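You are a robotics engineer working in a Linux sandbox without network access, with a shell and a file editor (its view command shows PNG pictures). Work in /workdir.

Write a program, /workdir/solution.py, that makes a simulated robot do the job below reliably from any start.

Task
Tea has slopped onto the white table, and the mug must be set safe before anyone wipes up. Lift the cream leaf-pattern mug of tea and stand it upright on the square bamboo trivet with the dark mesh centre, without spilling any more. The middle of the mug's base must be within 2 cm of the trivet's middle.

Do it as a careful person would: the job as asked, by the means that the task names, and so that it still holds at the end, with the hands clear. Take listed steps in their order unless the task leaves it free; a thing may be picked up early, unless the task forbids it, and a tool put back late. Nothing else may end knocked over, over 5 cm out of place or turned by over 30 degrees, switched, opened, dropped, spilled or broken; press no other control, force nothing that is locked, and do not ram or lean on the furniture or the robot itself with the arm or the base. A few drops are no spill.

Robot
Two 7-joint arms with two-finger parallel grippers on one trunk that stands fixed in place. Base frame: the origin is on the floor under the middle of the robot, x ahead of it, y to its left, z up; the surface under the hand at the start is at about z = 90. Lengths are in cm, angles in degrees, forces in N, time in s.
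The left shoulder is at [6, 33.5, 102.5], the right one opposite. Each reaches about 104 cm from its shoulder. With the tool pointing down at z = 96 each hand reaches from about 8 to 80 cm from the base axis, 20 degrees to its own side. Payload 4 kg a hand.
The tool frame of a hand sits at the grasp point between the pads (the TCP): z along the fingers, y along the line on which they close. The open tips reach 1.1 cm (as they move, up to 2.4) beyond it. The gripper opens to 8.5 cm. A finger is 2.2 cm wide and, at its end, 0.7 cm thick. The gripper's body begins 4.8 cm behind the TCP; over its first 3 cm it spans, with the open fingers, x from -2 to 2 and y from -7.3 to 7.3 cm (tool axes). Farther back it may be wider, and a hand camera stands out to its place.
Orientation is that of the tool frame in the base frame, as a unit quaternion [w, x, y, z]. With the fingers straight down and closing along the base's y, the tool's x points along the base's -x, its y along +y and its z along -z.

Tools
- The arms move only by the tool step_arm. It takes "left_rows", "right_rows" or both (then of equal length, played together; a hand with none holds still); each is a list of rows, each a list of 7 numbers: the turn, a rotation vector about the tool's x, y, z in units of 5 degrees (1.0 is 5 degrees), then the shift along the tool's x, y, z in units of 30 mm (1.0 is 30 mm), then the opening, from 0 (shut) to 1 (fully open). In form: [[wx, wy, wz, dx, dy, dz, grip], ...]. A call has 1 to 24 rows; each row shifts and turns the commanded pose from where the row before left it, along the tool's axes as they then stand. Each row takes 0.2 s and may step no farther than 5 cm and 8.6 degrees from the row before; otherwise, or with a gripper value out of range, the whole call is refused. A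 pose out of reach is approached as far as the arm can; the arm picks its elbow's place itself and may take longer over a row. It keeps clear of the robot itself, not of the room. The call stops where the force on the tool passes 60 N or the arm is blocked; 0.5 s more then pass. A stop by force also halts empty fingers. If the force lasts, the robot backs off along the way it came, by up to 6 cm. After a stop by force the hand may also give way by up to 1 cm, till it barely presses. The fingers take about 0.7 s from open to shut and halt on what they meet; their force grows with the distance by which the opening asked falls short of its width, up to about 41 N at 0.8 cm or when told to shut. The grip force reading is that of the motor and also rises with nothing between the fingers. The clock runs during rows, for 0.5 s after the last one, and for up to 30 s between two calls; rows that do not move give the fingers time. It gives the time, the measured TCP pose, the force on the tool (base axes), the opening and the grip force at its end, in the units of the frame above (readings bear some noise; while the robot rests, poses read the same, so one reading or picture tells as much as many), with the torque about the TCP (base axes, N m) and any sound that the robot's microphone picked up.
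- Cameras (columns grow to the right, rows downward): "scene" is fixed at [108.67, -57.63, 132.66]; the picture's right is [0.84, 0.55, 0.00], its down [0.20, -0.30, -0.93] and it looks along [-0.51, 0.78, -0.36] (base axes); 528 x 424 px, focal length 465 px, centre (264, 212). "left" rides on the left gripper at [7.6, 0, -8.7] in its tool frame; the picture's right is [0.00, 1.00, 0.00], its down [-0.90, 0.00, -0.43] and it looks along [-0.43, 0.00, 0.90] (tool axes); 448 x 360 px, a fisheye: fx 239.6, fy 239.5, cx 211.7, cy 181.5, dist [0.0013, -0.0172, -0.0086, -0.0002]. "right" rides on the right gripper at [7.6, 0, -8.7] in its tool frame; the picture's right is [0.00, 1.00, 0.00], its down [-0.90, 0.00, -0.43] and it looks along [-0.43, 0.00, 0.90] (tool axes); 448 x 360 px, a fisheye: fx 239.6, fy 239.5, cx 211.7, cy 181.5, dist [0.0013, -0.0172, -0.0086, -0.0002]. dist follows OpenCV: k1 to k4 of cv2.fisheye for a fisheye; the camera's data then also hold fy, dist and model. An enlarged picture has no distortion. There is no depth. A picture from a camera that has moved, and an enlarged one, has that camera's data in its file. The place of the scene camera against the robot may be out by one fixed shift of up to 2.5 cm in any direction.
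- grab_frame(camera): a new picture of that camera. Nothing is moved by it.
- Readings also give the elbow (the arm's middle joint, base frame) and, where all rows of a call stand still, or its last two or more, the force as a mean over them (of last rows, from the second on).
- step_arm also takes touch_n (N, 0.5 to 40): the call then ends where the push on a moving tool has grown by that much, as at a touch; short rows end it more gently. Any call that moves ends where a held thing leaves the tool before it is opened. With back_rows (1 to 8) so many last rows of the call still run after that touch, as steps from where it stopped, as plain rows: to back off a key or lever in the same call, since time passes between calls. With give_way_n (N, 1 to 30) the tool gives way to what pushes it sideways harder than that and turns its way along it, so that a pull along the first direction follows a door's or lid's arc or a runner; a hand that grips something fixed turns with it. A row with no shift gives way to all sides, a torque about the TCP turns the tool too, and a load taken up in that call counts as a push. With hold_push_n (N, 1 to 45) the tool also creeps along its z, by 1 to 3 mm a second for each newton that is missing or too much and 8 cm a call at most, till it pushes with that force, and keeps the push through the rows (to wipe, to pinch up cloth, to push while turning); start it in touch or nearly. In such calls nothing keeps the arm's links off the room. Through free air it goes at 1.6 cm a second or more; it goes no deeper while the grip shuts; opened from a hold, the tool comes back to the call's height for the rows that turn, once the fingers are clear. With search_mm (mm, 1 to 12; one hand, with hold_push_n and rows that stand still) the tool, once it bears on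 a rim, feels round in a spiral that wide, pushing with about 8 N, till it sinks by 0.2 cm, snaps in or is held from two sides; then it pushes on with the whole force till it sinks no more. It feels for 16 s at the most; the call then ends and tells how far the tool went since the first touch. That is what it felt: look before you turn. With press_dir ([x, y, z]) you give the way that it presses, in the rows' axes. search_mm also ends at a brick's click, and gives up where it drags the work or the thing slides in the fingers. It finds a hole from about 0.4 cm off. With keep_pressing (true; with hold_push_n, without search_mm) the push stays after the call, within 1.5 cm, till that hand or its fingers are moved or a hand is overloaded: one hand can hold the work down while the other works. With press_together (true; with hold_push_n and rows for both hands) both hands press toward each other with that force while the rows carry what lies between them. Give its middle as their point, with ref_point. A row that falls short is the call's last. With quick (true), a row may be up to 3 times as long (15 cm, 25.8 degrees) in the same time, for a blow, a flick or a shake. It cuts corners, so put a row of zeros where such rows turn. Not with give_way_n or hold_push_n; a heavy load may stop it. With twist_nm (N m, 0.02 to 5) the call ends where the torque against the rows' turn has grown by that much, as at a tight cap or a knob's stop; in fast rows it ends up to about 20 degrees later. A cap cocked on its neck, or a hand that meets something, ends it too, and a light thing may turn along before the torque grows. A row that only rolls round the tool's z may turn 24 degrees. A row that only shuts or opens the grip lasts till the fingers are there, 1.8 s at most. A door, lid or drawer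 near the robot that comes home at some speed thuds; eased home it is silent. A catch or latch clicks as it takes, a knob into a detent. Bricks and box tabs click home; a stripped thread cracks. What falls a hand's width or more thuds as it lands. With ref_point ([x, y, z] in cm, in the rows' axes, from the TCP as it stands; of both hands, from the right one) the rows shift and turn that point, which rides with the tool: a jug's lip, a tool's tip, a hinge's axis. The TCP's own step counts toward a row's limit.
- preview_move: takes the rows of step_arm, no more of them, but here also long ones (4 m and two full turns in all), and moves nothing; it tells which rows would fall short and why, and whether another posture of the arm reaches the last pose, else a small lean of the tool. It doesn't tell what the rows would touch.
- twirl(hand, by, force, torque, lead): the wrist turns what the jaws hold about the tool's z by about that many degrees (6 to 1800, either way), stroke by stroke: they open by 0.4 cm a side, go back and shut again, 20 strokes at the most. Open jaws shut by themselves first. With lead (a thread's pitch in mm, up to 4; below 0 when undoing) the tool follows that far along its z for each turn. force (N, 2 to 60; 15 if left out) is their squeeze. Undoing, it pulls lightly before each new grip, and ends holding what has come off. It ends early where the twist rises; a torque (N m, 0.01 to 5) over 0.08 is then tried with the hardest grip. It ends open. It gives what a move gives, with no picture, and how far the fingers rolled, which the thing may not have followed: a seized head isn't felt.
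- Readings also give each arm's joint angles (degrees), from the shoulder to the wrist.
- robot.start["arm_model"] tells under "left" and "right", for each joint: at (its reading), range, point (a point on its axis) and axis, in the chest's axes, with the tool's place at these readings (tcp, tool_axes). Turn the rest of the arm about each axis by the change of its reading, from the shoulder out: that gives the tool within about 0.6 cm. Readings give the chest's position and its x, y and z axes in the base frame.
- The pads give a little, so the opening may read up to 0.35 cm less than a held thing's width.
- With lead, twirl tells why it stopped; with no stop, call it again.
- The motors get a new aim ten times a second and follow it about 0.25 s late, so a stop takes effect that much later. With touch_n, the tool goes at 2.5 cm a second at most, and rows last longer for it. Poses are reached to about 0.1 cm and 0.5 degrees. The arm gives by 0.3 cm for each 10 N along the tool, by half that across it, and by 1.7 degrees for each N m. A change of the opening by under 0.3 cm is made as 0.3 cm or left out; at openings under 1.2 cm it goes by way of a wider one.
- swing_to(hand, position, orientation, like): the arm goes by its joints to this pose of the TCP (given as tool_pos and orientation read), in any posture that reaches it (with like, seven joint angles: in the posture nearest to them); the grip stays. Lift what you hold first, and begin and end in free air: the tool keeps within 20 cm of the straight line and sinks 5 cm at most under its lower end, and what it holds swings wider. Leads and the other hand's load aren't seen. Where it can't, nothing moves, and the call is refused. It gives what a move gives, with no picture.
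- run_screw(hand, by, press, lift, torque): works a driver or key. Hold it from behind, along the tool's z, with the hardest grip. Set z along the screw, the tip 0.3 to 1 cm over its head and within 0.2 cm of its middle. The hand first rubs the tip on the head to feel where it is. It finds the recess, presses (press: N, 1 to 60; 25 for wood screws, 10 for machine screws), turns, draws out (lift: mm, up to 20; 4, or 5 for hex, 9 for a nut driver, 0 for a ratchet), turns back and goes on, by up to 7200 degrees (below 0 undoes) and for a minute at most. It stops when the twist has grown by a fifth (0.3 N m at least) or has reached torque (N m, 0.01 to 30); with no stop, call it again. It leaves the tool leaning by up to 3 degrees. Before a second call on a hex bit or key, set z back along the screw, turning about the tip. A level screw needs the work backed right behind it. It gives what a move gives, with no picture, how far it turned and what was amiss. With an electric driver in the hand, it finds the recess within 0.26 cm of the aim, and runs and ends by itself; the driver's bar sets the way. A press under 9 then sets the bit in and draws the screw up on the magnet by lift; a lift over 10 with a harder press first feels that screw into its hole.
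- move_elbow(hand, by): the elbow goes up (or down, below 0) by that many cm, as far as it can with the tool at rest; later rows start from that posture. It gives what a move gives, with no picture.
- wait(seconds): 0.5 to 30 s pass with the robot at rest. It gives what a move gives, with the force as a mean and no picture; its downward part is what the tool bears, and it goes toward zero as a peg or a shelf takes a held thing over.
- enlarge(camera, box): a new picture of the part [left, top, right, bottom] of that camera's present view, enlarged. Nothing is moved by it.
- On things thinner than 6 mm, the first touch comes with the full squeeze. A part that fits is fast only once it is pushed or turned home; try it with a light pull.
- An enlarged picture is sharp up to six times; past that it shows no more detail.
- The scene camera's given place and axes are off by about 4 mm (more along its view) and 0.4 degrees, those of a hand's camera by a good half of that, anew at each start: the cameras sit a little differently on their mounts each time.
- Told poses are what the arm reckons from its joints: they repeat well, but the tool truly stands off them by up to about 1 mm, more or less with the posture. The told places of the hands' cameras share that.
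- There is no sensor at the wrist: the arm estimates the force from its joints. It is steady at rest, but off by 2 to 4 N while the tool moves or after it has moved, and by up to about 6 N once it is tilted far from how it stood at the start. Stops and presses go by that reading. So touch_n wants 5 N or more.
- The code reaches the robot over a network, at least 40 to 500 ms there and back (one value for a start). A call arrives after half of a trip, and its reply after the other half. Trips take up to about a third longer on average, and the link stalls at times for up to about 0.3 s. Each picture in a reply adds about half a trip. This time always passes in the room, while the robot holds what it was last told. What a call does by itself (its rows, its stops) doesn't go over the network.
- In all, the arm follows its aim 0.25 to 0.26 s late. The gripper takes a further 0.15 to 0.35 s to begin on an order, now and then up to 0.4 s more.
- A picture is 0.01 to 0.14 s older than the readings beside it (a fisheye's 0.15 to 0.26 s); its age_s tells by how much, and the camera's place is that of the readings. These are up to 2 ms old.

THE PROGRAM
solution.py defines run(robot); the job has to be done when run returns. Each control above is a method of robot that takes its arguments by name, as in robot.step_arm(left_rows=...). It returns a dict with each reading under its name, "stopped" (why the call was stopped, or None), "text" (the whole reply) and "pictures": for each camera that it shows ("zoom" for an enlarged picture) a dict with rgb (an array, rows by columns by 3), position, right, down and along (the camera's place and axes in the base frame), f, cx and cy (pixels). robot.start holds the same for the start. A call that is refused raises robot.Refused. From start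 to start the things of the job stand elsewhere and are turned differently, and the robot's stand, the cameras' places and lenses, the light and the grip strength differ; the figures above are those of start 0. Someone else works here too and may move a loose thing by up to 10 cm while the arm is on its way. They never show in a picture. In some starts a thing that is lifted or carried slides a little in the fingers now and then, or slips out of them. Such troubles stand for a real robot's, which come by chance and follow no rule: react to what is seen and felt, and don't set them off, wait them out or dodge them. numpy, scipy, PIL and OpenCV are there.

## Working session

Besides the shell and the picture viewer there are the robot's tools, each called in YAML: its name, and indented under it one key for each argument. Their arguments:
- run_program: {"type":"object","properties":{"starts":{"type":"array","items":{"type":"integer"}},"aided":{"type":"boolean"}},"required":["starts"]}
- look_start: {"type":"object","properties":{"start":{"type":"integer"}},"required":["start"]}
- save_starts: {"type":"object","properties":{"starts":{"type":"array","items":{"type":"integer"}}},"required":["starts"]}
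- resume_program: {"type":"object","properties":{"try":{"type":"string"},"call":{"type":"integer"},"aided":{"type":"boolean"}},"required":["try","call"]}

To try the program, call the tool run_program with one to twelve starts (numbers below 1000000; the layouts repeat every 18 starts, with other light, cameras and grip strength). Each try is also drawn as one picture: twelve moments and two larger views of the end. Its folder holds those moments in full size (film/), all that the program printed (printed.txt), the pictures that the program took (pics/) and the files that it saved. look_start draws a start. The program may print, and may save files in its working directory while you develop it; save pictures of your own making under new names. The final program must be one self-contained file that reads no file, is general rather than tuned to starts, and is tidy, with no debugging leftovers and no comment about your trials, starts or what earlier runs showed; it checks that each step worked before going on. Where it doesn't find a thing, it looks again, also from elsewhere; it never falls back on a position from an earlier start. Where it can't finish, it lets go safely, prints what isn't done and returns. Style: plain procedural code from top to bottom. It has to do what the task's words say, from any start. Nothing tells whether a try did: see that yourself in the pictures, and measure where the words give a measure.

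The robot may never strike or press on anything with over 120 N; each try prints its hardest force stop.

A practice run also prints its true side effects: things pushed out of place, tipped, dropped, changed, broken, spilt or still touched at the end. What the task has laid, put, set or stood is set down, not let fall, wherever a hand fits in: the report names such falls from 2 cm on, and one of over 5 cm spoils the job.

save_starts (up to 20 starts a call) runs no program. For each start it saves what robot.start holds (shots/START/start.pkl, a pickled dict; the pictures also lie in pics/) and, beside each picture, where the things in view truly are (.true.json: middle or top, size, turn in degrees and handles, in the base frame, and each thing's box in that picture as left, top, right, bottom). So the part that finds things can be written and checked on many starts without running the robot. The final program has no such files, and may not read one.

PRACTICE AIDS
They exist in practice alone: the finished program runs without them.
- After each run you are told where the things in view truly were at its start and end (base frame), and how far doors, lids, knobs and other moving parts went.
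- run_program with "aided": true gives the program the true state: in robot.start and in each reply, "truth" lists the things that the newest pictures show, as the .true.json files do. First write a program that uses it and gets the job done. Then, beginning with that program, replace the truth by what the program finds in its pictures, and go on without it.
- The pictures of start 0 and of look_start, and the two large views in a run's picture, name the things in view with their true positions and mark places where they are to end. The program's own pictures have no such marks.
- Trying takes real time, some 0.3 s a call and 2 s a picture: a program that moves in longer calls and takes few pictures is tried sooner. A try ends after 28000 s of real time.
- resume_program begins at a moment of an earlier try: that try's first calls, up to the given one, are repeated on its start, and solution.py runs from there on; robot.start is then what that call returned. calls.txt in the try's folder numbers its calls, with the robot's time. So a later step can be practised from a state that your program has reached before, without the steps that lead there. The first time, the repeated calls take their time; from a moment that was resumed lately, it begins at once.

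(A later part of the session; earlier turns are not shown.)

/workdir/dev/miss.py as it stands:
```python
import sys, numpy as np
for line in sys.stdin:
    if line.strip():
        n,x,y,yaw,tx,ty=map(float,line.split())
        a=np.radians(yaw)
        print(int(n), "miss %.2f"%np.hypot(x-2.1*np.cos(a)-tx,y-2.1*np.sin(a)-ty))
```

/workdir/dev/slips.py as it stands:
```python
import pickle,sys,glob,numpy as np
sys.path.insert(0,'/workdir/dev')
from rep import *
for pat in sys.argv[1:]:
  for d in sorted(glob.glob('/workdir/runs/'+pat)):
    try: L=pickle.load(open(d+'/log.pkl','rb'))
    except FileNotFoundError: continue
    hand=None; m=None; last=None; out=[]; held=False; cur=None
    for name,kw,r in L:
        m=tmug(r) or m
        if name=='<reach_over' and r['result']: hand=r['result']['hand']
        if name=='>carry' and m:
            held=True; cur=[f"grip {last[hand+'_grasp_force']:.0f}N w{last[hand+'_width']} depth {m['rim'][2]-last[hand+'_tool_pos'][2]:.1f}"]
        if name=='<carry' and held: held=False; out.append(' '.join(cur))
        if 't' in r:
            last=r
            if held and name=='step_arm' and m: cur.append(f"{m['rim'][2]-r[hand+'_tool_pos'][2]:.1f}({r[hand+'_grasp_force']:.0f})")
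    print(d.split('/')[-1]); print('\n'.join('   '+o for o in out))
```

run_program:
  starts: [900003,425,900004,900015,511]
  aided: true

```text
start 900003: the program ran to its end; ended at 125 s after 86 calls; force stops 0; side effects: none; picture: runs/034_start900003/film.png
truly, at the start (base frame, cm): leaf pattern mug middle [58.9, -32.1, 94.7], turned 57.0 degrees; bamboo trivet top [88.1, -5.0, 90.9], turned 168.0 degrees; paper napkin middle [68.5, -47.7, 91.2], its own corners [[68.9, -35.7, 91.1], [56.7, -45.3, 91.2], [68.1, -59.7, 91.0], [80.3, -50.1, 91.2]], 100% lying open; paper napkin middle [68.8, -47.8, 91.5], its own corners [[68.8, -36.3, 93.2], [57.0, -45.8, 91.4], [68.8, -59.8, 91.4], [80.6, -49.8, 91.5]], 100% lying open; paper napkin middle [68.7, -47.6, 90.8], its own corners [[68.8, -35.6, 90.8], [56.9, -45.4, 90.8], [68.6, -59.6, 90.7], [80.5, -49.8, 90.8]], 100% lying open; paper napkin middle [69.1, -47.8, 91.3], its own corners [[69.0, -35.8, 91.3], [57.3, -46.0, 91.3], [69.3, -59.9, 91.2], [81.0, -49.7, 91.3]], 100% lying open; paper napkin middle [69.1, -47.9, 91.0], its own corners [[69.1, -35.9, 91.0], [57.3, -45.8, 91.0], [69.1, -59.9, 90.9], [81.0, -50.0, 91.0]], 100% lying open; paper napkin middle [68.7, -47.4, 90.3], its own corners [[68.9, -35.4, 90.3], [56.9, -45.2, 90.3], [68.5, -59.4, 90.1], [80.6, -49.7, 90.3]], 100% lying open; paper napkin middle [68.9, -47.9, 90.5], its own corners [[69.0, -35.8, 90.5], [57.1, -45.7, 90.5], [68.8, -59.9, 90.4], [80.8, -50.0, 90.5]], 100% lying open
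truly, at the end (base frame, cm): leaf pattern mug middle [89.7, -3.5, 95.6], turned 40.0 degrees; bamboo trivet top [88.1, -4.9, 90.9], turned 168.0 degrees
Done: the mug stands 0.2 cm from the trivet's middle.

start 425: the program ran to its end; ended at 236 s after 135 calls; force stops 0; side effects: none; picture: runs/034_start425/film.png
truly, at the start (base frame, cm): leaf pattern mug middle [86.1, -21.3, 94.7], turned 102.0 degrees; bamboo trivet top [73.5, 17.4, 90.9], turned 129.0 degrees; small table bin middle [50.5, 43.5, 96.5], turned -90.0 degrees
truly, at the end (base frame, cm): leaf pattern mug middle [73.1, 19.4, 95.6], turned 99.0 degrees; bamboo trivet top [73.5, 17.4, 90.9], turned 129.0 degrees; small table bin middle [50.5, 43.5, 96.5], turned -90.0 degrees
The fingers have slid on the mug; setting the mug down for a new grip.
The fingers have slid on the mug; setting the mug down for a new grip.
Done: the mug stands 0.2 cm from the trivet's middle.

start 900004: the program ran to its end; ended at 126 s after 79 calls; force stops 0; side effects: none; picture: runs/034_start900004/film.png
truly, at the start (base frame, cm): leaf pattern mug middle [57.5, -10.3, 94.7], turned 57.0 degrees; bamboo trivet top [98.4, -5.6, 90.9], turned -73.0 degrees
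truly, at the end (base frame, cm): leaf pattern mug middle [99.6, -5.1, 95.6], turned 12.0 degrees; bamboo trivet top [98.5, -5.6, 90.9], turned -74.0 degrees
Done: the mug stands 0.9 cm from the trivet's middle.

start 900015: the program ran to its end; ended at 108 s after 80 calls; force stops 0; side effects: none; picture: runs/034_start900015/film.png
truly, at the start (base frame, cm): leaf pattern mug middle [69.5, -13.8, 94.7], turned 57.0 degrees; bamboo trivet top [93.8, 5.8, 90.9], turned -42.0 degrees
truly, at the end (base frame, cm): leaf pattern mug middle [94.5, 6.7, 95.6], turned 44.0 degrees; bamboo trivet top [93.7, 5.8, 90.9], turned -42.0 degrees
Done: the mug stands 0.8 cm from the trivet's middle.

start 511: the program ran to its end; ended at 115 s after 79 calls; force stops 0; side effects: none; picture: runs/034_start511/film.png
truly, at the start (base frame, cm): leaf pattern mug middle [78.6, -24.6, 94.7], turned 57.0 degrees; bamboo trivet top [88.6, 14.0, 90.9], turned -65.0 degrees
truly, at the end (base frame, cm): leaf pattern mug middle [89.0, 15.6, 95.6], turned 56.0 degrees; bamboo trivet top [88.6, 14.0, 90.9], turned -65.0 degrees
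Done: the mug stands 0.7 cm from the trivet's middle.
```

```bash
cd /workdir; cp dev/final_v3.py solution.py; python3 dev/rep.py '034_*' | cut -c1-150; python3 dev/slips.py '034_*'
```

```text
034_start425 t=232.7 elbow>=115 stops=7
  survey mug err [ 0.6 -0.3  0.0] handle err 3 trivet err [ 0.3 -0.1] true miss 42.8
  plan right (20, 3.0, 0, 54) hd 51->47 to [73.8 17.3 90.9] True
      trivet [ 1.0 -0.3]
  !! slid to depth 0.4 tilt 0 foot 90.0 to trivet 36.7 w 8.09 stop=
      trivet [ 1.0 -0.3]
  survey mug err [ 0.5 -0.2  0.0] handle err 2 trivet err [ 0.3 -0.0] true miss 36.5
  plan right (20, 3.0, 0, 54) hd 48->47 to [73.8 17.4 90.9] True
      trivet [ 1.0 -0.3]
  !! slid to depth 0.3 tilt 0 foot 90.0 to trivet 31.7 w 8.03 stop=stopped in row 15 (right hand): the force on the tool changed by as mu
      trivet [ 1.0 -0.3]
  survey mug err [ 0.4 -0.1  0.0] handle err -1 trivet err [ 0.3 -0.1] true miss 31.8
  plan right (20, 3.0, 0, 54) hd 45->47 to [73.8 17.3 90.9] True
      trivet [ 1.0 -0.3]
      trivet [ 1.0 -0.3]
  survey mug err [ 0.0 -0.0  0.0] handle err 0 trivet err [ 0.1 -0.1] true miss 0.1
034_start511 t=113.4 elbow>=110 stops=2
  survey mug err [-0.1 -0.4  0.0] handle err 0 trivet err [-0.2 -0.3] true miss 41.9
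  plan right (20, 3.0, 0, 54) hd 30->30 to [88.4 13.7 90.9] True
      look [ 0.2  0.2 -0.4] tilt 0.8 q 0.00
  survey mug err [-0.1 -0.3  0.0] handle err 4 trivet err [-0.2 -0.2] true miss 0.8
034_start900003 t=123.2 elbow>=127 stops=2
  survey mug err [ 0.4 -0.8  0.0] handle err 3 trivet err [ 0.6 -0.3] true miss 41.9
  plan right (20, 3.0, 0, 54) hd 46->29 to [88.7 -5.3 90.9] True
      trivet [ 1.3 -1.0]
      trivet [ 1.4 -1.0]
      trivet [ 1.3 -1.0]
      trivet [ 1.3 -1.0]
      trivet [0.1 0.7]
  survey mug err [ 0.3 -0.4  0.0] handle err 8 trivet err [ 0.5 -0.3] true miss 0.1
034_start900004 t=123.2 elbow>=116 stops=2
  survey mug err [ 0.4 -0.0  0.0] handle err 0 trivet err [ 0.8 -0.0] true miss 42.5
  plan right (20, 3.0, 0, 54) hd 70->27 to [99.2 -5.6 90.9] True
      trivet [ 1.1 -0.4]
      trivet [ 1.1 -0.4]
      trivet [ 1.2 -0.5]
      trivet [ 1.2 -0.5]
  survey mug err [ 0.9 -0.2  0.0] handle err 6 trivet err [0.8 0.0] true miss 1.0
034_start900015 t=106.8 elbow>=118 stops=2
  survey mug err [0.1 0.4 0.0] handle err 3 trivet err [-0.2  0.3] true miss 33.2
  plan left (20, 3.0, 0, 54) hd 6->-7 to [93.6  6.1 90.9] True
  !! slid to depth 2.6 tilt 1 foot 91.7 to trivet 21.1 w 7.96 stop=
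  survey mug err [-0.0  0.3  0.0] handle err 4 trivet err [-0.1  0.3] true miss 0.9
034_start425
   grip 25N w7.97 depth 3.0 3.0(25) 0.4(25)
   grip 24N w7.97 depth 3.1 3.0(25) 0.3(25)
   grip 25N w8.03 depth 3.1 3.1(25) 3.1(24) 3.1(25) 3.1(25) 3.2(25) 3.2(25) 3.1(25) 2.9(23)
034_start511
   grip 34N w7.96 depth 3.2 3.1(34) 3.2(33) 3.2(34) 3.2(34) 3.2(34) 3.1(34) 3.2(34) 3.2(34) 3.2(34) 3.2(33)
034_start900003
   grip 33N w8.15 depth 3.0 3.0(34) 3.0(34) 3.0(33) 3.0(34) 3.0(34) 3.0(34) 2.9(33) 3.0(34) 3.0(34) 3.0(33)
034_start900004
   grip 32N w8.15 depth 3.1 3.1(32) 3.1(32) 2.8(31) 2.9(31) 2.8(31) 2.8(32) 2.8(32) 2.8(32) 2.9(32) 2.9(32)
034_start900015
   grip 25N w7.96 depth 3.2 3.2(25) 3.2(25) 2.6(25) 2.6(25) 2.6(24) 2.6(25) 2.6(25) 2.6(25) 2.6(25)
```

```bash
cd /workdir; cp dev/core.py dev/final_v4.py; cp dev/core.py solution.py; tail -3 solution.py
```

```text
        if holds_mug(now, plan["hand"]) and not set_down(robot, now, plan):
            print("The mug wasn't felt to touch down, though the hand was sent as low as the table.")
        let_go(robot, now, plan["hand"])
```

run_program:
  starts: [700002,700003,700004,700005,700006,700007,700008,700009,700010]
  aided: false

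```text
start 700002: the program ran to its end; ended at 173 s after 112 calls; force stops 0; side effects: none; picture: runs/035_start700002/film.png
truly, at the start (base frame, cm): leaf pattern mug middle [65.5, -8.0, 94.7], turned 57.0 degrees; bamboo trivet top [97.1, 19.4, 90.9], turned -83.0 degrees; paper napkin middle [65.0, -44.2, 91.2], its own corners [[65.3, -32.1, 91.1], [53.2, -41.8, 91.2], [64.6, -56.2, 91.0], [76.8, -46.6, 91.2]], 100% lying open; paper napkin middle [65.3, -44.3, 91.5], its own corners [[65.2, -32.8, 93.2], [53.4, -42.2, 91.4], [65.3, -56.3, 91.4], [77.1, -46.3, 91.5]], 100% lying open; paper napkin middle [65.6, -44.3, 91.3], its own corners [[65.4, -32.3, 91.3], [53.7, -42.4, 91.3], [65.8, -56.3, 91.2], [77.5, -46.2, 91.3]], 100% lying open; paper napkin middle [65.2, -44.1, 90.8], its own corners [[65.3, -32.0, 90.8], [53.3, -41.9, 90.8], [65.0, -56.1, 90.7], [77.0, -46.2, 90.8]], 100% lying open; paper napkin middle [65.5, -44.5, 90.9], its own corners [[65.2, -32.4, 90.9], [53.6, -42.7, 90.9], [65.7, -56.5, 90.8], [77.3, -46.3, 90.9]], 100% lying open; paper napkin middle [65.6, -44.4, 91.0], its own corners [[65.6, -32.4, 91.0], [53.7, -42.3, 91.0], [65.5, -56.4, 90.9], [77.4, -46.5, 91.0]], 100% lying open; paper napkin middle [65.4, -44.6, 90.7], its own corners [[65.3, -32.5, 90.7], [53.5, -42.7, 90.6], [65.6, -56.6, 90.5], [77.3, -46.4, 90.7]], 100% lying open; paper napkin middle [65.2, -44.4, 90.4], its own corners [[65.5, -32.3, 90.4], [53.4, -42.0, 90.4], [64.9, -56.4, 90.2], [77.0, -46.7, 90.4]], 100% lying open; paper napkin middle [65.2, -43.9, 90.3], its own corners [[65.4, -31.9, 90.3], [53.4, -41.6, 90.3], [65.0, -55.9, 90.1], [77.0, -46.1, 90.3]], 100% lying open; paper napkin middle [65.3, -44.0, 90.1], its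 own corners [[65.0, -32.0, 90.1], [53.4, -42.3, 90.0], [65.6, -56.1, 89.9], [77.2, -45.8, 90.1]], 100% lying open; paper napkin middle [65.5, -44.1, 90.2], its own corners [[65.3, -32.1, 90.2], [53.6, -42.3, 90.1], [65.7, -56.1, 90.0], [77.4, -45.9, 90.2]], 100% lying open
truly, at the end (base frame, cm): leaf pattern mug middle [98.1, 21.0, 95.6], turned 54.0 degrees; bamboo trivet top [97.1, 19.4, 90.9], turned -84.0 degrees
The fingers have slid on the mug; setting the mug down for a new grip.
Done: the mug stands 0.2 cm from the trivet's middle.

start 700003: the program ran to its end; ended at 181 s after 112 calls; force stops 0; side effects: none; picture: runs/035_start700003/film.png
truly, at the start (base frame, cm): leaf pattern mug middle [44.7, -20.9, 94.7], turned 57.0 degrees; bamboo trivet top [79.3, 7.8, 90.9], turned -67.0 degrees; paper napkin middle [61.4, -47.7, 91.2], its own corners [[61.8, -35.7, 91.1], [49.7, -45.3, 91.2], [61.1, -59.7, 91.0], [73.2, -50.1, 91.2]], 100% lying open; paper napkin middle [61.7, -47.8, 91.5], its own corners [[61.7, -36.3, 93.2], [49.9, -45.7, 91.4], [61.7, -59.8, 91.4], [73.6, -49.8, 91.5]], 100% lying open; paper napkin middle [61.6, -47.6, 90.8], its own corners [[61.8, -35.6, 90.8], [49.8, -45.4, 90.8], [61.5, -59.6, 90.7], [73.5, -49.8, 90.8]], 100% lying open; paper napkin middle [62.1, -47.8, 91.3], its own corners [[61.9, -35.8, 91.3], [50.2, -46.0, 91.3], [62.2, -59.9, 91.2], [74.0, -49.7, 91.3]], 100% lying open; paper napkin middle [61.7, -47.4, 90.3], its own corners [[61.9, -35.4, 90.3], [49.9, -45.2, 90.3], [61.5, -59.4, 90.1], [73.5, -49.7, 90.3]], 100% lying open; paper napkin middle [61.9, -48.0, 90.9], its own corners [[61.7, -36.0, 90.9], [50.0, -46.2, 90.9], [62.2, -60.0, 90.8], [73.8, -49.8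, 90.9]], 100% lying open; paper napkin middle [61.9, -47.8, 90.5], its own corners [[61.9, -35.8, 90.5], [50.0, -45.7, 90.5], [61.8, -59.9, 90.4], [73.7, -50.0, 90.5]], 100% lying open; paper napkin middle [61.7, -47.9, 90.4], its own corners [[62.0, -35.9, 90.4], [49.9, -45.5, 90.4], [61.4, -59.9, 90.2], [73.5, -50.3, 90.4]], 100% lying open; paper napkin middle [61.8, -47.6, 90.1], its own corners [[61.5, -35.5, 90.1], [49.9, -45.8, 90.0], [62.1, -59.6, 89.9], [73.7, -49.3, 90.1]], 100% lying open; paper napkin middle [62.0, -47.6, 90.2], its own corners [[61.8, -35.6, 90.2], [50.1, -45.8, 90.1], [62.2, -59.7, 90.0], [73.9, -49.5, 90.2]], 100% lying open; bamboo trivet middle [79.1, 7.9, 90.4], turned -63.0 degrees
truly, at the end (base frame, cm): leaf pattern mug middle [81.0, 8.7, 95.6], turned 24.0 degrees; bamboo trivet top [79.3, 7.8, 90.9], turned -67.0 degrees
The fingers have slid on the mug; setting the mug down for a new grip.
Done: the mug stands 0.1 cm from the trivet's middle.

start 700004: the program ran to its end; ended at 112 s after 71 calls; force stops 0; side effects: none; picture: runs/035_start700004/film.png
truly, at the start (base frame, cm): leaf pattern mug middle [80.4, -33.3, 94.7], turned 57.0 degrees; bamboo trivet top [95.7, -7.3, 90.9], turned -19.0 degrees
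truly, at the end (base frame, cm): leaf pattern mug middle [96.7, -5.9, 95.6], turned 53.0 degrees; bamboo trivet top [95.6, -7.3, 90.9], turned -19.0 degrees
Done: the mug stands 0.2 cm from the trivet's middle.

start 700005: the program ran to its end; ended at 130 s after 80 calls; force stops 0; side effects: none; picture: runs/035_start700005/film.png
truly, at the start (base frame, cm): leaf pattern mug middle [58.9, -32.1, 94.7], turned 57.0 degrees; bamboo trivet top [88.1, -4.9, 90.9], turned 168.0 degrees; bamboo trivet middle [88.2, -4.9, 90.4], turned 172.0 degrees; paper napkin middle [68.5, -47.7, 91.2], its own corners [[68.9, -35.7, 91.1], [56.7, -45.3, 91.2], [68.2, -59.7, 91.0], [80.3, -50.1, 91.2]], 100% lying open; paper napkin middle [68.8, -47.8, 91.5], its own corners [[68.8, -36.3, 93.2], [57.0, -45.7, 91.4], [68.8, -59.8, 91.4], [80.6, -49.8, 91.5]], 100% lying open; paper napkin middle [68.7, -47.6, 90.8], its own corners [[68.9, -35.6, 90.8], [56.9, -45.4, 90.8], [68.6, -59.6, 90.7], [80.5, -49.8, 90.8]], 100% lying open; paper napkin middle [69.1, -47.8, 91.3], its own corners [[69.0, -35.8, 91.3], [57.3, -46.0, 91.3], [69.3, -59.9, 91.2], [81.0, -49.7, 91.3]], 100% lying open; paper napkin middle [68.7, -47.4, 90.3], its own corners [[69.0, -35.4, 90.3], [56.9, -45.2, 90.3], [68.5, -59.4, 90.1], [80.6, -49.7, 90.3]], 100% lying open; paper napkin middle [69.1, -47.6, 90.2], its own corners [[68.9, -35.6, 90.2], [57.2, -45.8, 90.1], [69.3, -59.7, 90.0], [81.0, -49.5, 90.2]], 100% lying open
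truly, at the end (base frame, cm): leaf pattern mug middle [89.8, -4.2, 95.6], turned 33.0 degrees; bamboo trivet top [88.1, -4.9, 90.9], turned 168.0 degrees
Done: the mug stands 0.5 cm from the trivet's middle.

start 700006: the program ran to its end; ended at 136 s after 85 calls; force stops 0; side effects: none; picture: runs/035_start700006/film.png
truly, at the start (base frame, cm): leaf pattern mug middle [57.5, -10.3, 94.7], turned 57.0 degrees; bamboo trivet top [98.4, -5.6, 90.9], turned -73.0 degrees
truly, at the end (base frame, cm): leaf pattern mug middle [99.4, -4.6, 95.6], turned 19.0 degrees
Done: the mug stands 1.0 cm from the trivet's middle.

start 700007: the program ran to its end; ended at 97 s after 77 calls; force stops 0; side effects: none; picture: runs/035_start700007/film.png
truly, at the start (base frame, cm): leaf pattern mug middle [55.8, -15.6, 94.7], turned 57.0 degrees; bamboo trivet top [83.2, -20.1, 90.9], turned 34.0 degrees; paper napkin middle [68.5, -47.7, 91.2], its own corners [[68.9, -35.7, 91.1], [56.7, -45.3, 91.2], [68.2, -59.7, 91.0], [80.3, -50.1, 91.2]], 100% lying open; paper napkin middle [68.8, -47.8, 91.5], its own corners [[68.8, -36.3, 93.2], [57.0, -45.7, 91.4], [68.8, -59.8, 91.4], [80.6, -49.8, 91.5]], 100% lying open; paper napkin middle [68.7, -47.6, 90.8], its own corners [[68.9, -35.6, 90.8], [56.9, -45.4, 90.8], [68.6, -59.6, 90.7], [80.5, -49.8, 90.8]], 100% lying open; paper napkin middle [69.1, -47.8, 91.3], its own corners [[69.0, -35.8, 91.3], [57.3, -46.0, 91.3], [69.3, -59.9, 91.2], [81.0, -49.7, 91.3]], 100% lying open; paper napkin middle [68.7, -47.4, 90.3], its own corners [[69.0, -35.4, 90.3], [56.9, -45.2, 90.3], [68.5, -59.4, 90.1], [80.6, -49.7, 90.3]], 100% lying open; paper napkin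 middle [69.1, -47.9, 91.0], its own corners [[69.1, -35.9, 91.0], [57.3, -45.8, 91.0], [69.1, -59.9, 90.9], [81.0, -50.0, 91.0]], 100% lying open; paper napkin middle [68.8, -47.9, 90.4], its own corners [[69.1, -35.9, 90.4], [57.0, -45.5, 90.4], [68.4, -59.9, 90.2], [80.6, -50.3, 90.4]], 100% lying open; paper napkin middle [68.9, -47.8, 90.5], its own corners [[69.0, -35.8, 90.5], [57.1, -45.7, 90.5], [68.9, -59.9, 90.4], [80.8, -50.0, 90.5]], 100% lying open; paper napkin middle [68.8, -47.6, 90.1], its own corners [[68.5, -35.5, 90.1], [56.9, -45.8, 90.0], [69.1, -59.6, 89.9], [80.7, -49.3, 90.1]], 100% lying open; paper napkin middle [69.1, -47.6, 90.2], its own corners [[68.9, -35.6, 90.2], [57.2, -45.8, 90.1], [69.3, -59.7, 90.0], [81.0, -49.5, 90.2]], 100% lying open
truly, at the end (base frame, cm): leaf pattern mug middle [84.9, -19.5, 95.6], turned 15.0 degrees; bamboo trivet top [83.2, -20.1, 90.9], turned 34.0 degrees
Done: the mug stands 0.5 cm from the trivet's middle.

start 700008: the program ran to its end; ended at 111 s after 75 calls; force stops 0; side effects: none; picture: runs/035_start700008/film.png
truly, at the start (base frame, cm): leaf pattern mug middle [62.7, -13.7, 94.7], turned 57.0 degrees; bamboo trivet top [82.9, 13.7, 90.9], turned -39.0 degrees; paper napkin middle [68.5, -40.6, 91.2], its own corners [[68.9, -28.6, 91.1], [56.7, -38.2, 91.2], [68.2, -52.6, 91.0], [80.3, -43.0, 91.2]], 100% lying open; paper napkin middle [68.8, -40.7, 91.5], its own corners [[68.8, -29.3, 93.2], [57.0, -38.7, 91.4], [68.8, -52.7, 91.4], [80.6, -42.7, 91.5]], 100% lying open; paper napkin middle [68.7, -40.5, 90.8], its own corners [[68.9, -28.5, 90.8], [56.9, -38.3, 90.8], [68.6, -52.5, 90.7], [80.5, -42.7, 90.8]], 100% lying open; paper napkin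 middle [69.1, -40.8, 91.3], its own corners [[69.0, -28.7, 91.3], [57.3, -38.9, 91.3], [69.3, -52.8, 91.2], [81.0, -42.6, 91.3]], 100% lying open; paper napkin middle [68.7, -40.3, 90.3], its own corners [[69.0, -28.3, 90.3], [56.9, -38.1, 90.3], [68.5, -52.4, 90.1], [80.6, -42.6, 90.3]], 100% lying open; paper napkin middle [68.8, -40.8, 90.4], its own corners [[69.1, -28.8, 90.4], [57.0, -38.5, 90.4], [68.4, -52.8, 90.2], [80.6, -43.2, 90.4]], 100% lying open; paper napkin middle [68.8, -40.5, 90.1], its own corners [[68.5, -28.5, 90.1], [56.9, -38.7, 90.0], [69.1, -52.5, 89.9], [80.7, -42.3, 90.1]], 100% lying open
truly, at the end (base frame, cm): leaf pattern mug middle [84.2, 14.6, 95.6], turned 39.0 degrees; bamboo trivet top [82.9, 13.8, 90.9], turned -39.0 degrees
Done: the mug stands 0.4 cm from the trivet's middle.

start 700009: the program ran to its end; ended at 129 s after 79 calls; force stops 0; side effects: none; picture: runs/035_start700009/film.png
truly, at the start (base frame, cm): leaf pattern mug middle [78.6, -24.6, 94.7], turned 57.0 degrees; bamboo trivet top [88.6, 14.0, 90.9], turned -65.0 degrees; paper napkin middle [65.0, -44.2, 91.2], its own corners [[65.3, -32.1, 91.1], [53.2, -41.8, 91.2], [64.6, -56.2, 91.0], [76.8, -46.6, 91.2]], 100% lying open; paper napkin middle [65.3, -44.3, 91.5], its own corners [[65.2, -32.8, 93.2], [53.4, -42.2, 91.4], [65.3, -56.3, 91.4], [77.1, -46.3, 91.5]], 100% lying open; paper napkin middle [65.2, -44.1, 90.8], its own corners [[65.3, -32.0, 90.8], [53.3, -41.9, 90.8], [65.0, -56.1, 90.7], [77.0, -46.2, 90.8]], 100% lying open; paper napkin middle [65.6, -44.3, 91.3], its own corners [[65.4, -32.3, 91.3], [53.7, -42.4, 91.3], [65.8, -56.3, 91.2], [77.5, -46.2, 91.3]], 100% lying open; paper napkin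 middle [65.2, -43.9, 90.3], its own corners [[65.4, -31.9, 90.3], [53.4, -41.6, 90.3], [65.0, -55.9, 90.1], [77.0, -46.1, 90.3]], 100% lying open; paper napkin middle [65.2, -44.4, 90.4], its own corners [[65.5, -32.3, 90.4], [53.4, -42.0, 90.4], [64.9, -56.4, 90.2], [77.0, -46.7, 90.4]], 100% lying open; paper napkin middle [65.3, -44.0, 90.1], its own corners [[65.0, -32.0, 90.1], [53.4, -42.3, 90.0], [65.6, -56.1, 89.9], [77.2, -45.8, 90.1]], 100% lying open
truly, at the end (base frame, cm): leaf pattern mug middle [88.7, 15.6, 95.6], turned 57.0 degrees; bamboo trivet top [88.6, 14.0, 90.9], turned -65.0 degrees
Done: the mug stands 0.8 cm from the trivet's middle.

start 700010: the program ran to its end; ended at 228 s after 141 calls; force stops 0; side effects: none; picture: runs/035_start700010/film.png
truly, at the start (base frame, cm): leaf pattern mug middle [44.9, -16.6, 94.7], turned 57.0 degrees; bamboo trivet top [76.1, 7.8, 90.9], turned -39.0 degrees
truly, at the end (base frame, cm): leaf pattern mug middle [77.6, 8.9, 95.6], turned 34.0 degrees; bamboo trivet top [76.1, 7.8, 90.9], turned -39.0 degrees
The fingers have slid on the mug; setting the mug down for a new grip.
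The fingers have slid on the mug; setting the mug down for a new grip.
Done: the mug stands 0.0 cm from the trivet's middle.
```

run_program:
  starts: [700011,700012,700013,700014,700015,700016,700017,700018,700019]
  aided: false

```text
start 700011: the program ran to its end; ended at 134 s after 80 calls; force stops 0; side effects: none; picture: runs/036_start700011/film.png
truly, at the start (base frame, cm): leaf pattern mug middle [56.2, -23.6, 94.7], turned 57.0 degrees; bamboo trivet top [92.7, -8.8, 90.9], turned 94.0 degrees; paper napkin middle [65.0, -44.2, 91.2], its own corners [[65.3, -32.1, 91.1], [53.2, -41.8, 91.2], [64.6, -56.2, 91.0], [76.8, -46.6, 91.2]], 100% lying open; paper napkin middle [65.3, -44.3, 91.5], its own corners [[65.2, -32.8, 93.2], [53.4, -42.2, 91.4], [65.3, -56.3, 91.4], [77.1, -46.3, 91.5]], 100% lying open; paper napkin middle [65.2, -44.0, 90.8], its own corners [[65.3, -32.0, 90.8], [53.3, -41.9, 90.8], [65.0, -56.1, 90.7], [77.0, -46.2, 90.8]], 100% lying open; paper napkin middle [65.6, -44.3, 91.3], its own corners [[65.4, -32.3, 91.3], [53.7, -42.4, 91.3], [65.8, -56.3, 91.2], [77.5, -46.2, 91.3]], 100% lying open; paper napkin middle [65.2, -43.9, 90.3], its own corners [[65.4, -31.9, 90.3], [53.4, -41.6, 90.3], [65.0, -55.9, 90.1], [77.0, -46.1, 90.3]], 100% lying open; paper napkin middle [65.6, -44.4, 91.0], its own corners [[65.6, -32.3, 91.0], [53.7, -42.3, 91.0], [65.5, -56.4, 90.9], [77.4, -46.4, 91.0]], 100% lying open; paper napkin middle [65.5, -44.5, 90.9], its own corners [[65.2, -32.4, 90.9], [53.6, -42.7, 90.9], [65.7, -56.5, 90.8], [77.4, -46.2, 90.9]], 100% lying open; paper napkin middle [65.2, -44.4, 90.4], its own corners [[65.6, -32.3, 90.4], [53.4, -42.0, 90.4], [64.9, -56.4, 90.2], [77.0, -46.7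, 90.4]], 100% lying open; paper napkin middle [65.4, -44.3, 90.5], its own corners [[65.5, -32.3, 90.5], [53.5, -42.2, 90.5], [65.3, -56.3, 90.4], [77.2, -46.4, 90.5]], 100% lying open; paper napkin middle [65.4, -44.5, 90.7], its own corners [[65.3, -32.5, 90.7], [53.6, -42.7, 90.6], [65.6, -56.6, 90.5], [77.3, -46.4, 90.7]], 100% lying open; paper napkin middle [65.5, -44.1, 90.2], its own corners [[65.3, -32.1, 90.2], [53.6, -42.3, 90.1], [65.7, -56.1, 90.0], [77.4, -45.9, 90.2]], 100% lying open
truly, at the end (base frame, cm): leaf pattern mug middle [94.3, -7.9, 95.6], turned 26.0 degrees; bamboo trivet top [92.7, -8.8, 90.9], turned 94.0 degrees
Done: the mug stands 0.3 cm from the trivet's middle.

start 700012: the program ran to its end; ended at 121 s after 72 calls; force stops 0; side effects: none; picture: runs/036_start700012/film.png
truly, at the start (base frame, cm): leaf pattern mug middle [49.0, -14.2, 94.7], turned 57.0 degrees; bamboo trivet top [71.7, 5.2, 90.9], turned -44.0 degrees; bamboo trivet middle [71.6, 5.2, 90.4], turned -40.0 degrees; paper napkin middle [65.0, -44.2, 91.2], its own corners [[65.3, -32.1, 91.1], [53.2, -41.8, 91.2], [64.6, -56.2, 91.0], [76.8, -46.6, 91.2]], 100% lying open; paper napkin middle [65.3, -44.3, 91.5], its own corners [[65.2, -32.8, 93.2], [53.4, -42.2, 91.4], [65.3, -56.3, 91.4], [77.1, -46.3, 91.5]], 100% lying open; paper napkin middle [65.2, -44.0, 90.8], its own corners [[65.3, -32.0, 90.8], [53.3, -41.9, 90.8], [65.0, -56.1, 90.7], [77.0, -46.2, 90.8]], 100% lying open; paper napkin middle [65.6, -44.3, 91.3], its own corners [[65.4, -32.3, 91.3], [53.7, -42.4, 91.3], [65.8, -56.3, 91.2], [77.5, -46.2, 91.3]], 100% lying open; paper napkin middle [65.2, -43.9, 90.3], its own corners [[65.4, -31.9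, 90.3], [53.4, -41.6, 90.3], [65.0, -55.9, 90.1], [77.0, -46.1, 90.3]], 100% lying open; paper napkin middle [65.2, -44.4, 90.4], its own corners [[65.6, -32.3, 90.4], [53.4, -42.0, 90.4], [64.9, -56.4, 90.2], [77.0, -46.7, 90.4]], 100% lying open; paper napkin middle [65.3, -44.0, 90.1], its own corners [[65.0, -32.0, 90.1], [53.4, -42.3, 90.0], [65.6, -56.1, 89.9], [77.2, -45.8, 90.1]], 100% lying open; paper napkin middle [65.5, -44.1, 90.2], its own corners [[65.3, -32.1, 90.2], [53.6, -42.3, 90.1], [65.7, -56.1, 90.0], [77.4, -45.9, 90.2]], 100% lying open
truly, at the end (base frame, cm): leaf pattern mug middle [73.1, 6.3, 95.6], turned 34.0 degrees; bamboo trivet top [71.7, 5.3, 90.9], turned -44.0 degrees
Done: the mug stands 0.2 cm from the trivet's middle.

start 700013: the program ran to its end; ended at 209 s after 137 calls; force stops 0; side effects: none; picture: runs/036_start700013/film.png
truly, at the start (base frame, cm): leaf pattern mug middle [86.1, -21.3, 94.7], turned 102.0 degrees; bamboo trivet top [73.5, 17.4, 90.9], turned 129.0 degrees; small table bin middle [50.5, 43.5, 96.5], turned -90.0 degrees; bamboo trivet middle [73.6, 17.4, 90.4], turned 134.0 degrees
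truly, at the end (base frame, cm): leaf pattern mug middle [73.2, 19.3, 95.6], turned 99.0 degrees; bamboo trivet top [73.4, 17.4, 90.9], turned 129.0 degrees; small table bin middle [50.5, 43.5, 96.5], turned -90.0 degrees
The fingers have slid on the mug; setting the mug down for a new grip.
The fingers have slid on the mug; setting the mug down for a new grip.
Done: the mug stands 0.3 cm from the trivet's middle.

start 700014: the program ran to its end; ended at 104 s after 79 calls; force stops 0; side effects: none; picture: runs/036_start700014/film.png
truly, at the start (base frame, cm): leaf pattern mug middle [56.9, -19.9, 94.7], turned 57.0 degrees; bamboo trivet top [84.3, 10.6, 90.9], turned 82.0 degrees; paper napkin middle [61.4, -47.7, 91.2], its own corners [[61.8, -35.7, 91.1], [49.7, -45.3, 91.2], [61.1, -59.7, 91.0], [73.2, -50.1, 91.2]], 100% lying open; paper napkin middle [61.7, -47.8, 91.5], its own corners [[61.7, -36.3, 93.2], [49.9, -45.7, 91.4], [61.7, -59.8, 91.4], [73.6, -49.8, 91.5]], 100% lying open; paper napkin middle [61.6, -47.6, 90.8], its own corners [[61.8, -35.6, 90.8], [49.8, -45.4, 90.8], [61.5, -59.6, 90.7], [73.5, -49.8, 90.8]], 100% lying open; paper napkin middle [62.1, -47.8, 91.3], its own corners [[61.9, -35.8, 91.3], [50.2, -46.0, 91.3], [62.2, -59.9, 91.2], [74.0, -49.7, 91.3]], 100% lying open; paper napkin middle [61.7, -47.4, 90.3], its own corners [[61.9, -35.4, 90.3], [49.9, -45.2, 90.3], [61.5, -59.4, 90.1], [73.5, -49.7, 90.3]], 100% lying open; paper napkin middle [61.7, -47.9, 90.4], its own corners [[62.0, -35.9, 90.4], [49.9, -45.5, 90.4], [61.4, -59.9, 90.2], [73.5, -50.3, 90.4]], 100% lying open; paper napkin middle [61.8, -47.6, 90.1], its own corners [[61.5, -35.5, 90.1], [49.9, -45.8, 90.0], [62.1, -59.6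, 89.9], [73.7, -49.3, 90.1]], 100% lying open
truly, at the end (base frame, cm): leaf pattern mug middle [86.0, 11.5, 95.6], turned 35.0 degrees; bamboo trivet top [84.3, 10.6, 90.9], turned 82.0 degrees
Done: the mug stands 0.2 cm from the trivet's middle.

start 700015: the program ran to its end; ended at 189 s after 121 calls; force stops 0; side effects: none; picture: runs/036_start700015/film.png
truly, at the start (base frame, cm): leaf pattern mug middle [72.3, -18.2, 94.7], turned 102.0 degrees; bamboo trivet top [76.6, 23.8, 90.9], turned 140.0 degrees; bamboo trivet middle [76.7, 23.8, 90.4], turned 144.0 degrees
truly, at the end (base frame, cm): leaf pattern mug middle [76.3, 25.7, 95.6], turned 101.0 degrees; bamboo trivet top [76.6, 23.8, 90.9], turned 140.0 degrees
Done: the mug stands 0.1 cm from the trivet's middle.

start 700016: the program ran to its end; ended at 106 s after 71 calls; force stops 0; side effects: none; picture: runs/036_start700016/film.png
truly, at the start (base frame, cm): leaf pattern mug middle [68.0, 4.9, 94.7], turned 57.0 degrees; bamboo trivet top [93.9, -2.1, 90.9], turned -4.0 degrees
truly, at the end (base frame, cm): leaf pattern mug middle [95.6, -1.4, 95.6], turned 30.0 degrees; bamboo trivet top [94.0, -2.1, 90.9], turned -4.0 degrees
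Done: the mug stands 0.3 cm from the trivet's middle.

start 700017: the program ran to its end; ended at 244 s after 137 calls; force stops 0; side effects: none; picture: runs/036_start700017/film.png
truly, at the start (base frame, cm): leaf pattern mug middle [69.5, -13.8, 94.7], turned 57.0 degrees; bamboo trivet top [93.8, 5.8, 90.9], turned -42.0 degrees
truly, at the end (base frame, cm): leaf pattern mug middle [95.1, 7.3, 95.6], turned 45.0 degrees; bamboo trivet top [93.8, 5.8, 90.9], turned -42.0 degrees
The fingers have slid on the mug; setting the mug down for a new grip.
The fingers have slid on the mug; setting the mug down for a new grip.
Done: the mug stands 0.0 cm from the trivet's middle.

start 700018: the program ran to its end; ended at 101 s after 64 calls; force stops 0; side effects: none; picture: runs/036_start700018/film.png
truly, at the start (base frame, cm): leaf pattern mug middle [80.1, -21.8, 94.7], turned 57.0 degrees; bamboo trivet top [60.2, -16.5, 90.9], turned -140.0 degrees; bamboo trivet middle [60.2, -16.4, 90.4], turned -136.0 degrees
truly, at the end (base frame, cm): leaf pattern mug middle [61.0, -14.8, 95.6], turned 67.0 degrees; bamboo trivet top [60.2, -16.5, 90.9], turned -140.0 degrees
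Done: the mug stands 0.2 cm from the trivet's middle.

start 700019: the program ran to its end; ended at 98 s after 74 calls; force stops 0; side effects: none; picture: runs/036_start700019/film.png
truly, at the start (base frame, cm): leaf pattern mug middle [72.5, 7.8, 94.7], turned 57.0 degrees; bamboo trivet top [86.8, 24.5, 90.9], turned 10.0 degrees
truly, at the end (base frame, cm): leaf pattern mug middle [88.0, 26.1, 95.6], turned 55.0 degrees; bamboo trivet top [86.8, 24.5, 90.9], turned 10.0 degrees
Done: the mug stands 0.0 cm from the trivet's middle.
```

```bash
cd /workdir; python3 dev/miss.py <<'EOF'
700002 98.1 21.0 54 97.1 19.4
700003 81.0 8.7 24 79.3 7.8
700004 96.7 -5.9 53 95.6 -7.3
700005 89.8 -4.2 33 88.1 -4.9
700006 99.4 -4.6 19 98.4 -5.6
700007 84.9 -19.5 15 83.2 -20.1
700008 84.2 14.6 39 82.9 13.8
700009 88.7 15.6 57 88.6 14.0
700010 77.6 8.9 34 76.1 7.8
700011 94.3 -7.9 26 92.7 -8.8
700012 73.1 6.3 34 71.7 5.3
700013 73.2 19.3 99 73.4 17.4
700014 86.0 11.5 35 84.3 10.6
700015 76.3 25.7 101 76.6 23.8
700016 95.6 -1.4 30 94.0 -2.1
700017 95.1 7.3 45 93.8 5.8
700018 61.0 -14.8 67 60.2 -16.5
700019 88.0 26.1 55 86.8 24.5
EOF
for d in runs/035_* runs/036_*; do echo -n "$(basename $d | cut -d_ -f2):$(grep -c move_elbow $d/calls.txt) "; done; echo
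awk '{printf "%s:%s:%s ", $1,$2,substr($4,1,4)}' runs/036_start700015/calls.txt | fold -w 220; echo
python3 - <<'EOF'
from PIL import Image, ImageDraw
import glob
ds=sorted(glob.glob('/workdir/runs/035_*')+glob.glob('/workdir/runs/036_*'))
W,H=332,266
sheet=Image.new('RGB',(W*6,H*3))
for i,d in enumerate(ds):
    im=Image.open(d+'/film.png').convert('RGB').crop((71,600,569,1000)).resize((W,H))
    ImageDraw.Draw(im).text((4,4),d.split('_')[-1],fill='red')
    sheet.paste(im,(i%6*W,i//6*H))
sheet.save('/workdir/dev/ends_035_036.png')
EOF
```

```text
700002 miss 0.25
700003 miss 0.22
700004 miss 0.32
700005 miss 0.45
700006 miss 1.04
700007 miss 0.33
700008 miss 0.62
700009 miss 1.06
700010 miss 0.25
700011 miss 0.29
700012 miss 0.38
700013 miss 0.22
700014 miss 0.31
700015 miss 0.19
700016 miss 0.41
700017 miss 0.19
700018 miss 0.23
700019 miss 0.12
start700002:2 start700003:2 start700004:1 start700005:1 start700006:1 start700007:1 start700008:1 start700009:1 start700010:3 start700011:1 start700012:1 start700013:3 start700014:1 start700015:2 start700016:1 start700017:3 start700018:1 start700019:1 
1:1.4:step 2:6.2:swin 3:7.9:step 4:19.6:swin 5:19.7:grab 6:20.1:grab 7:20.5:enla 8:20.8:enla 9:21.2:enla 10:21.6:enla 11:26.1:swin 12:27.8:move 13:28.1:prev 14:31.2:step 15:31.4:grab 16:37.1:step 17:38.5:step 18:38.7:gra
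b 19:44.5:step 20:45.4:step 21:45.6:grab 22:47.8:step 23:50.1:step 24:50.3:grab 25:50.6:grab 26:51.0:enla 27:55.5:step 28:55.7:grab 29:56.0:grab 30:56.4:enla 31:60.9:step 32:61.1:grab 33:61.4:grab 34:61.8:enla 35:66.3:st
ep 36:66.5:grab 37:66.9:grab 38:67.2:enla 39:71.7:step 40:72.0:grab 41:72.3:grab 42:72.7:enla 43:73.1:enla 44:77.6:step 45:77.8:grab 46:78.2:grab 47:78.5:enla 48:78.9:enla 49:82.1:step 50:82.3:grab 51:82.7:grab 52:83.0:e
nla 53:83.4:enla 54:86.6:step 55:86.8:grab 56:87.1:grab 57:87.5:enla 58:87.9:enla 59:91.1:step 60:91.3:grab 61:91.7:grab 62:92.0:enla 63:92.4:enla 64:95.6:step 65:95.8:grab 66:96.1:grab 67:96.4:enla 68:96.8:enla 69:101.0
:step 70:103.2:step 71:105.0:step 72:109.0:step 73:112.3:step 74:119.5:swin 75:119.7:grab 76:120.0:grab 77:120.4:enla 78:120.7:enla 79:121.1:enla 80:121.5:enla 81:126.1:swin 82:127.7:move 83:127.8:prev 84:131.0:step 85:1
31.2:grab 86:137.0:step 87:138.5:step 88:138.7:grab 89:144.4:step 90:145.3:step 91:145.5:grab 92:147.7:step 93:149.7:step 94:149.8:grab 95:150.2:grab 96:150.6:enla 97:151.0:enla 98:155.4:step 99:158.1:step 100:159.4:step
 101:163.3:step 102:166.6:step 103:172.4:swin 104:172.6:grab 105:172.9:grab 106:173.3:enla 107:173.7:enla 108:174.2:enla 109:177.4:swin 110:180.4:swin 111:180.6:grab 112:180.9:grab 113:181.4:enla 114:181.7:enla 115:182.1
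:enla 116:185.0:swin 117:187.8:swin 118:188.0:grab 119:188.3:grab 120:188.7:enla 121:189.2:enla 
```

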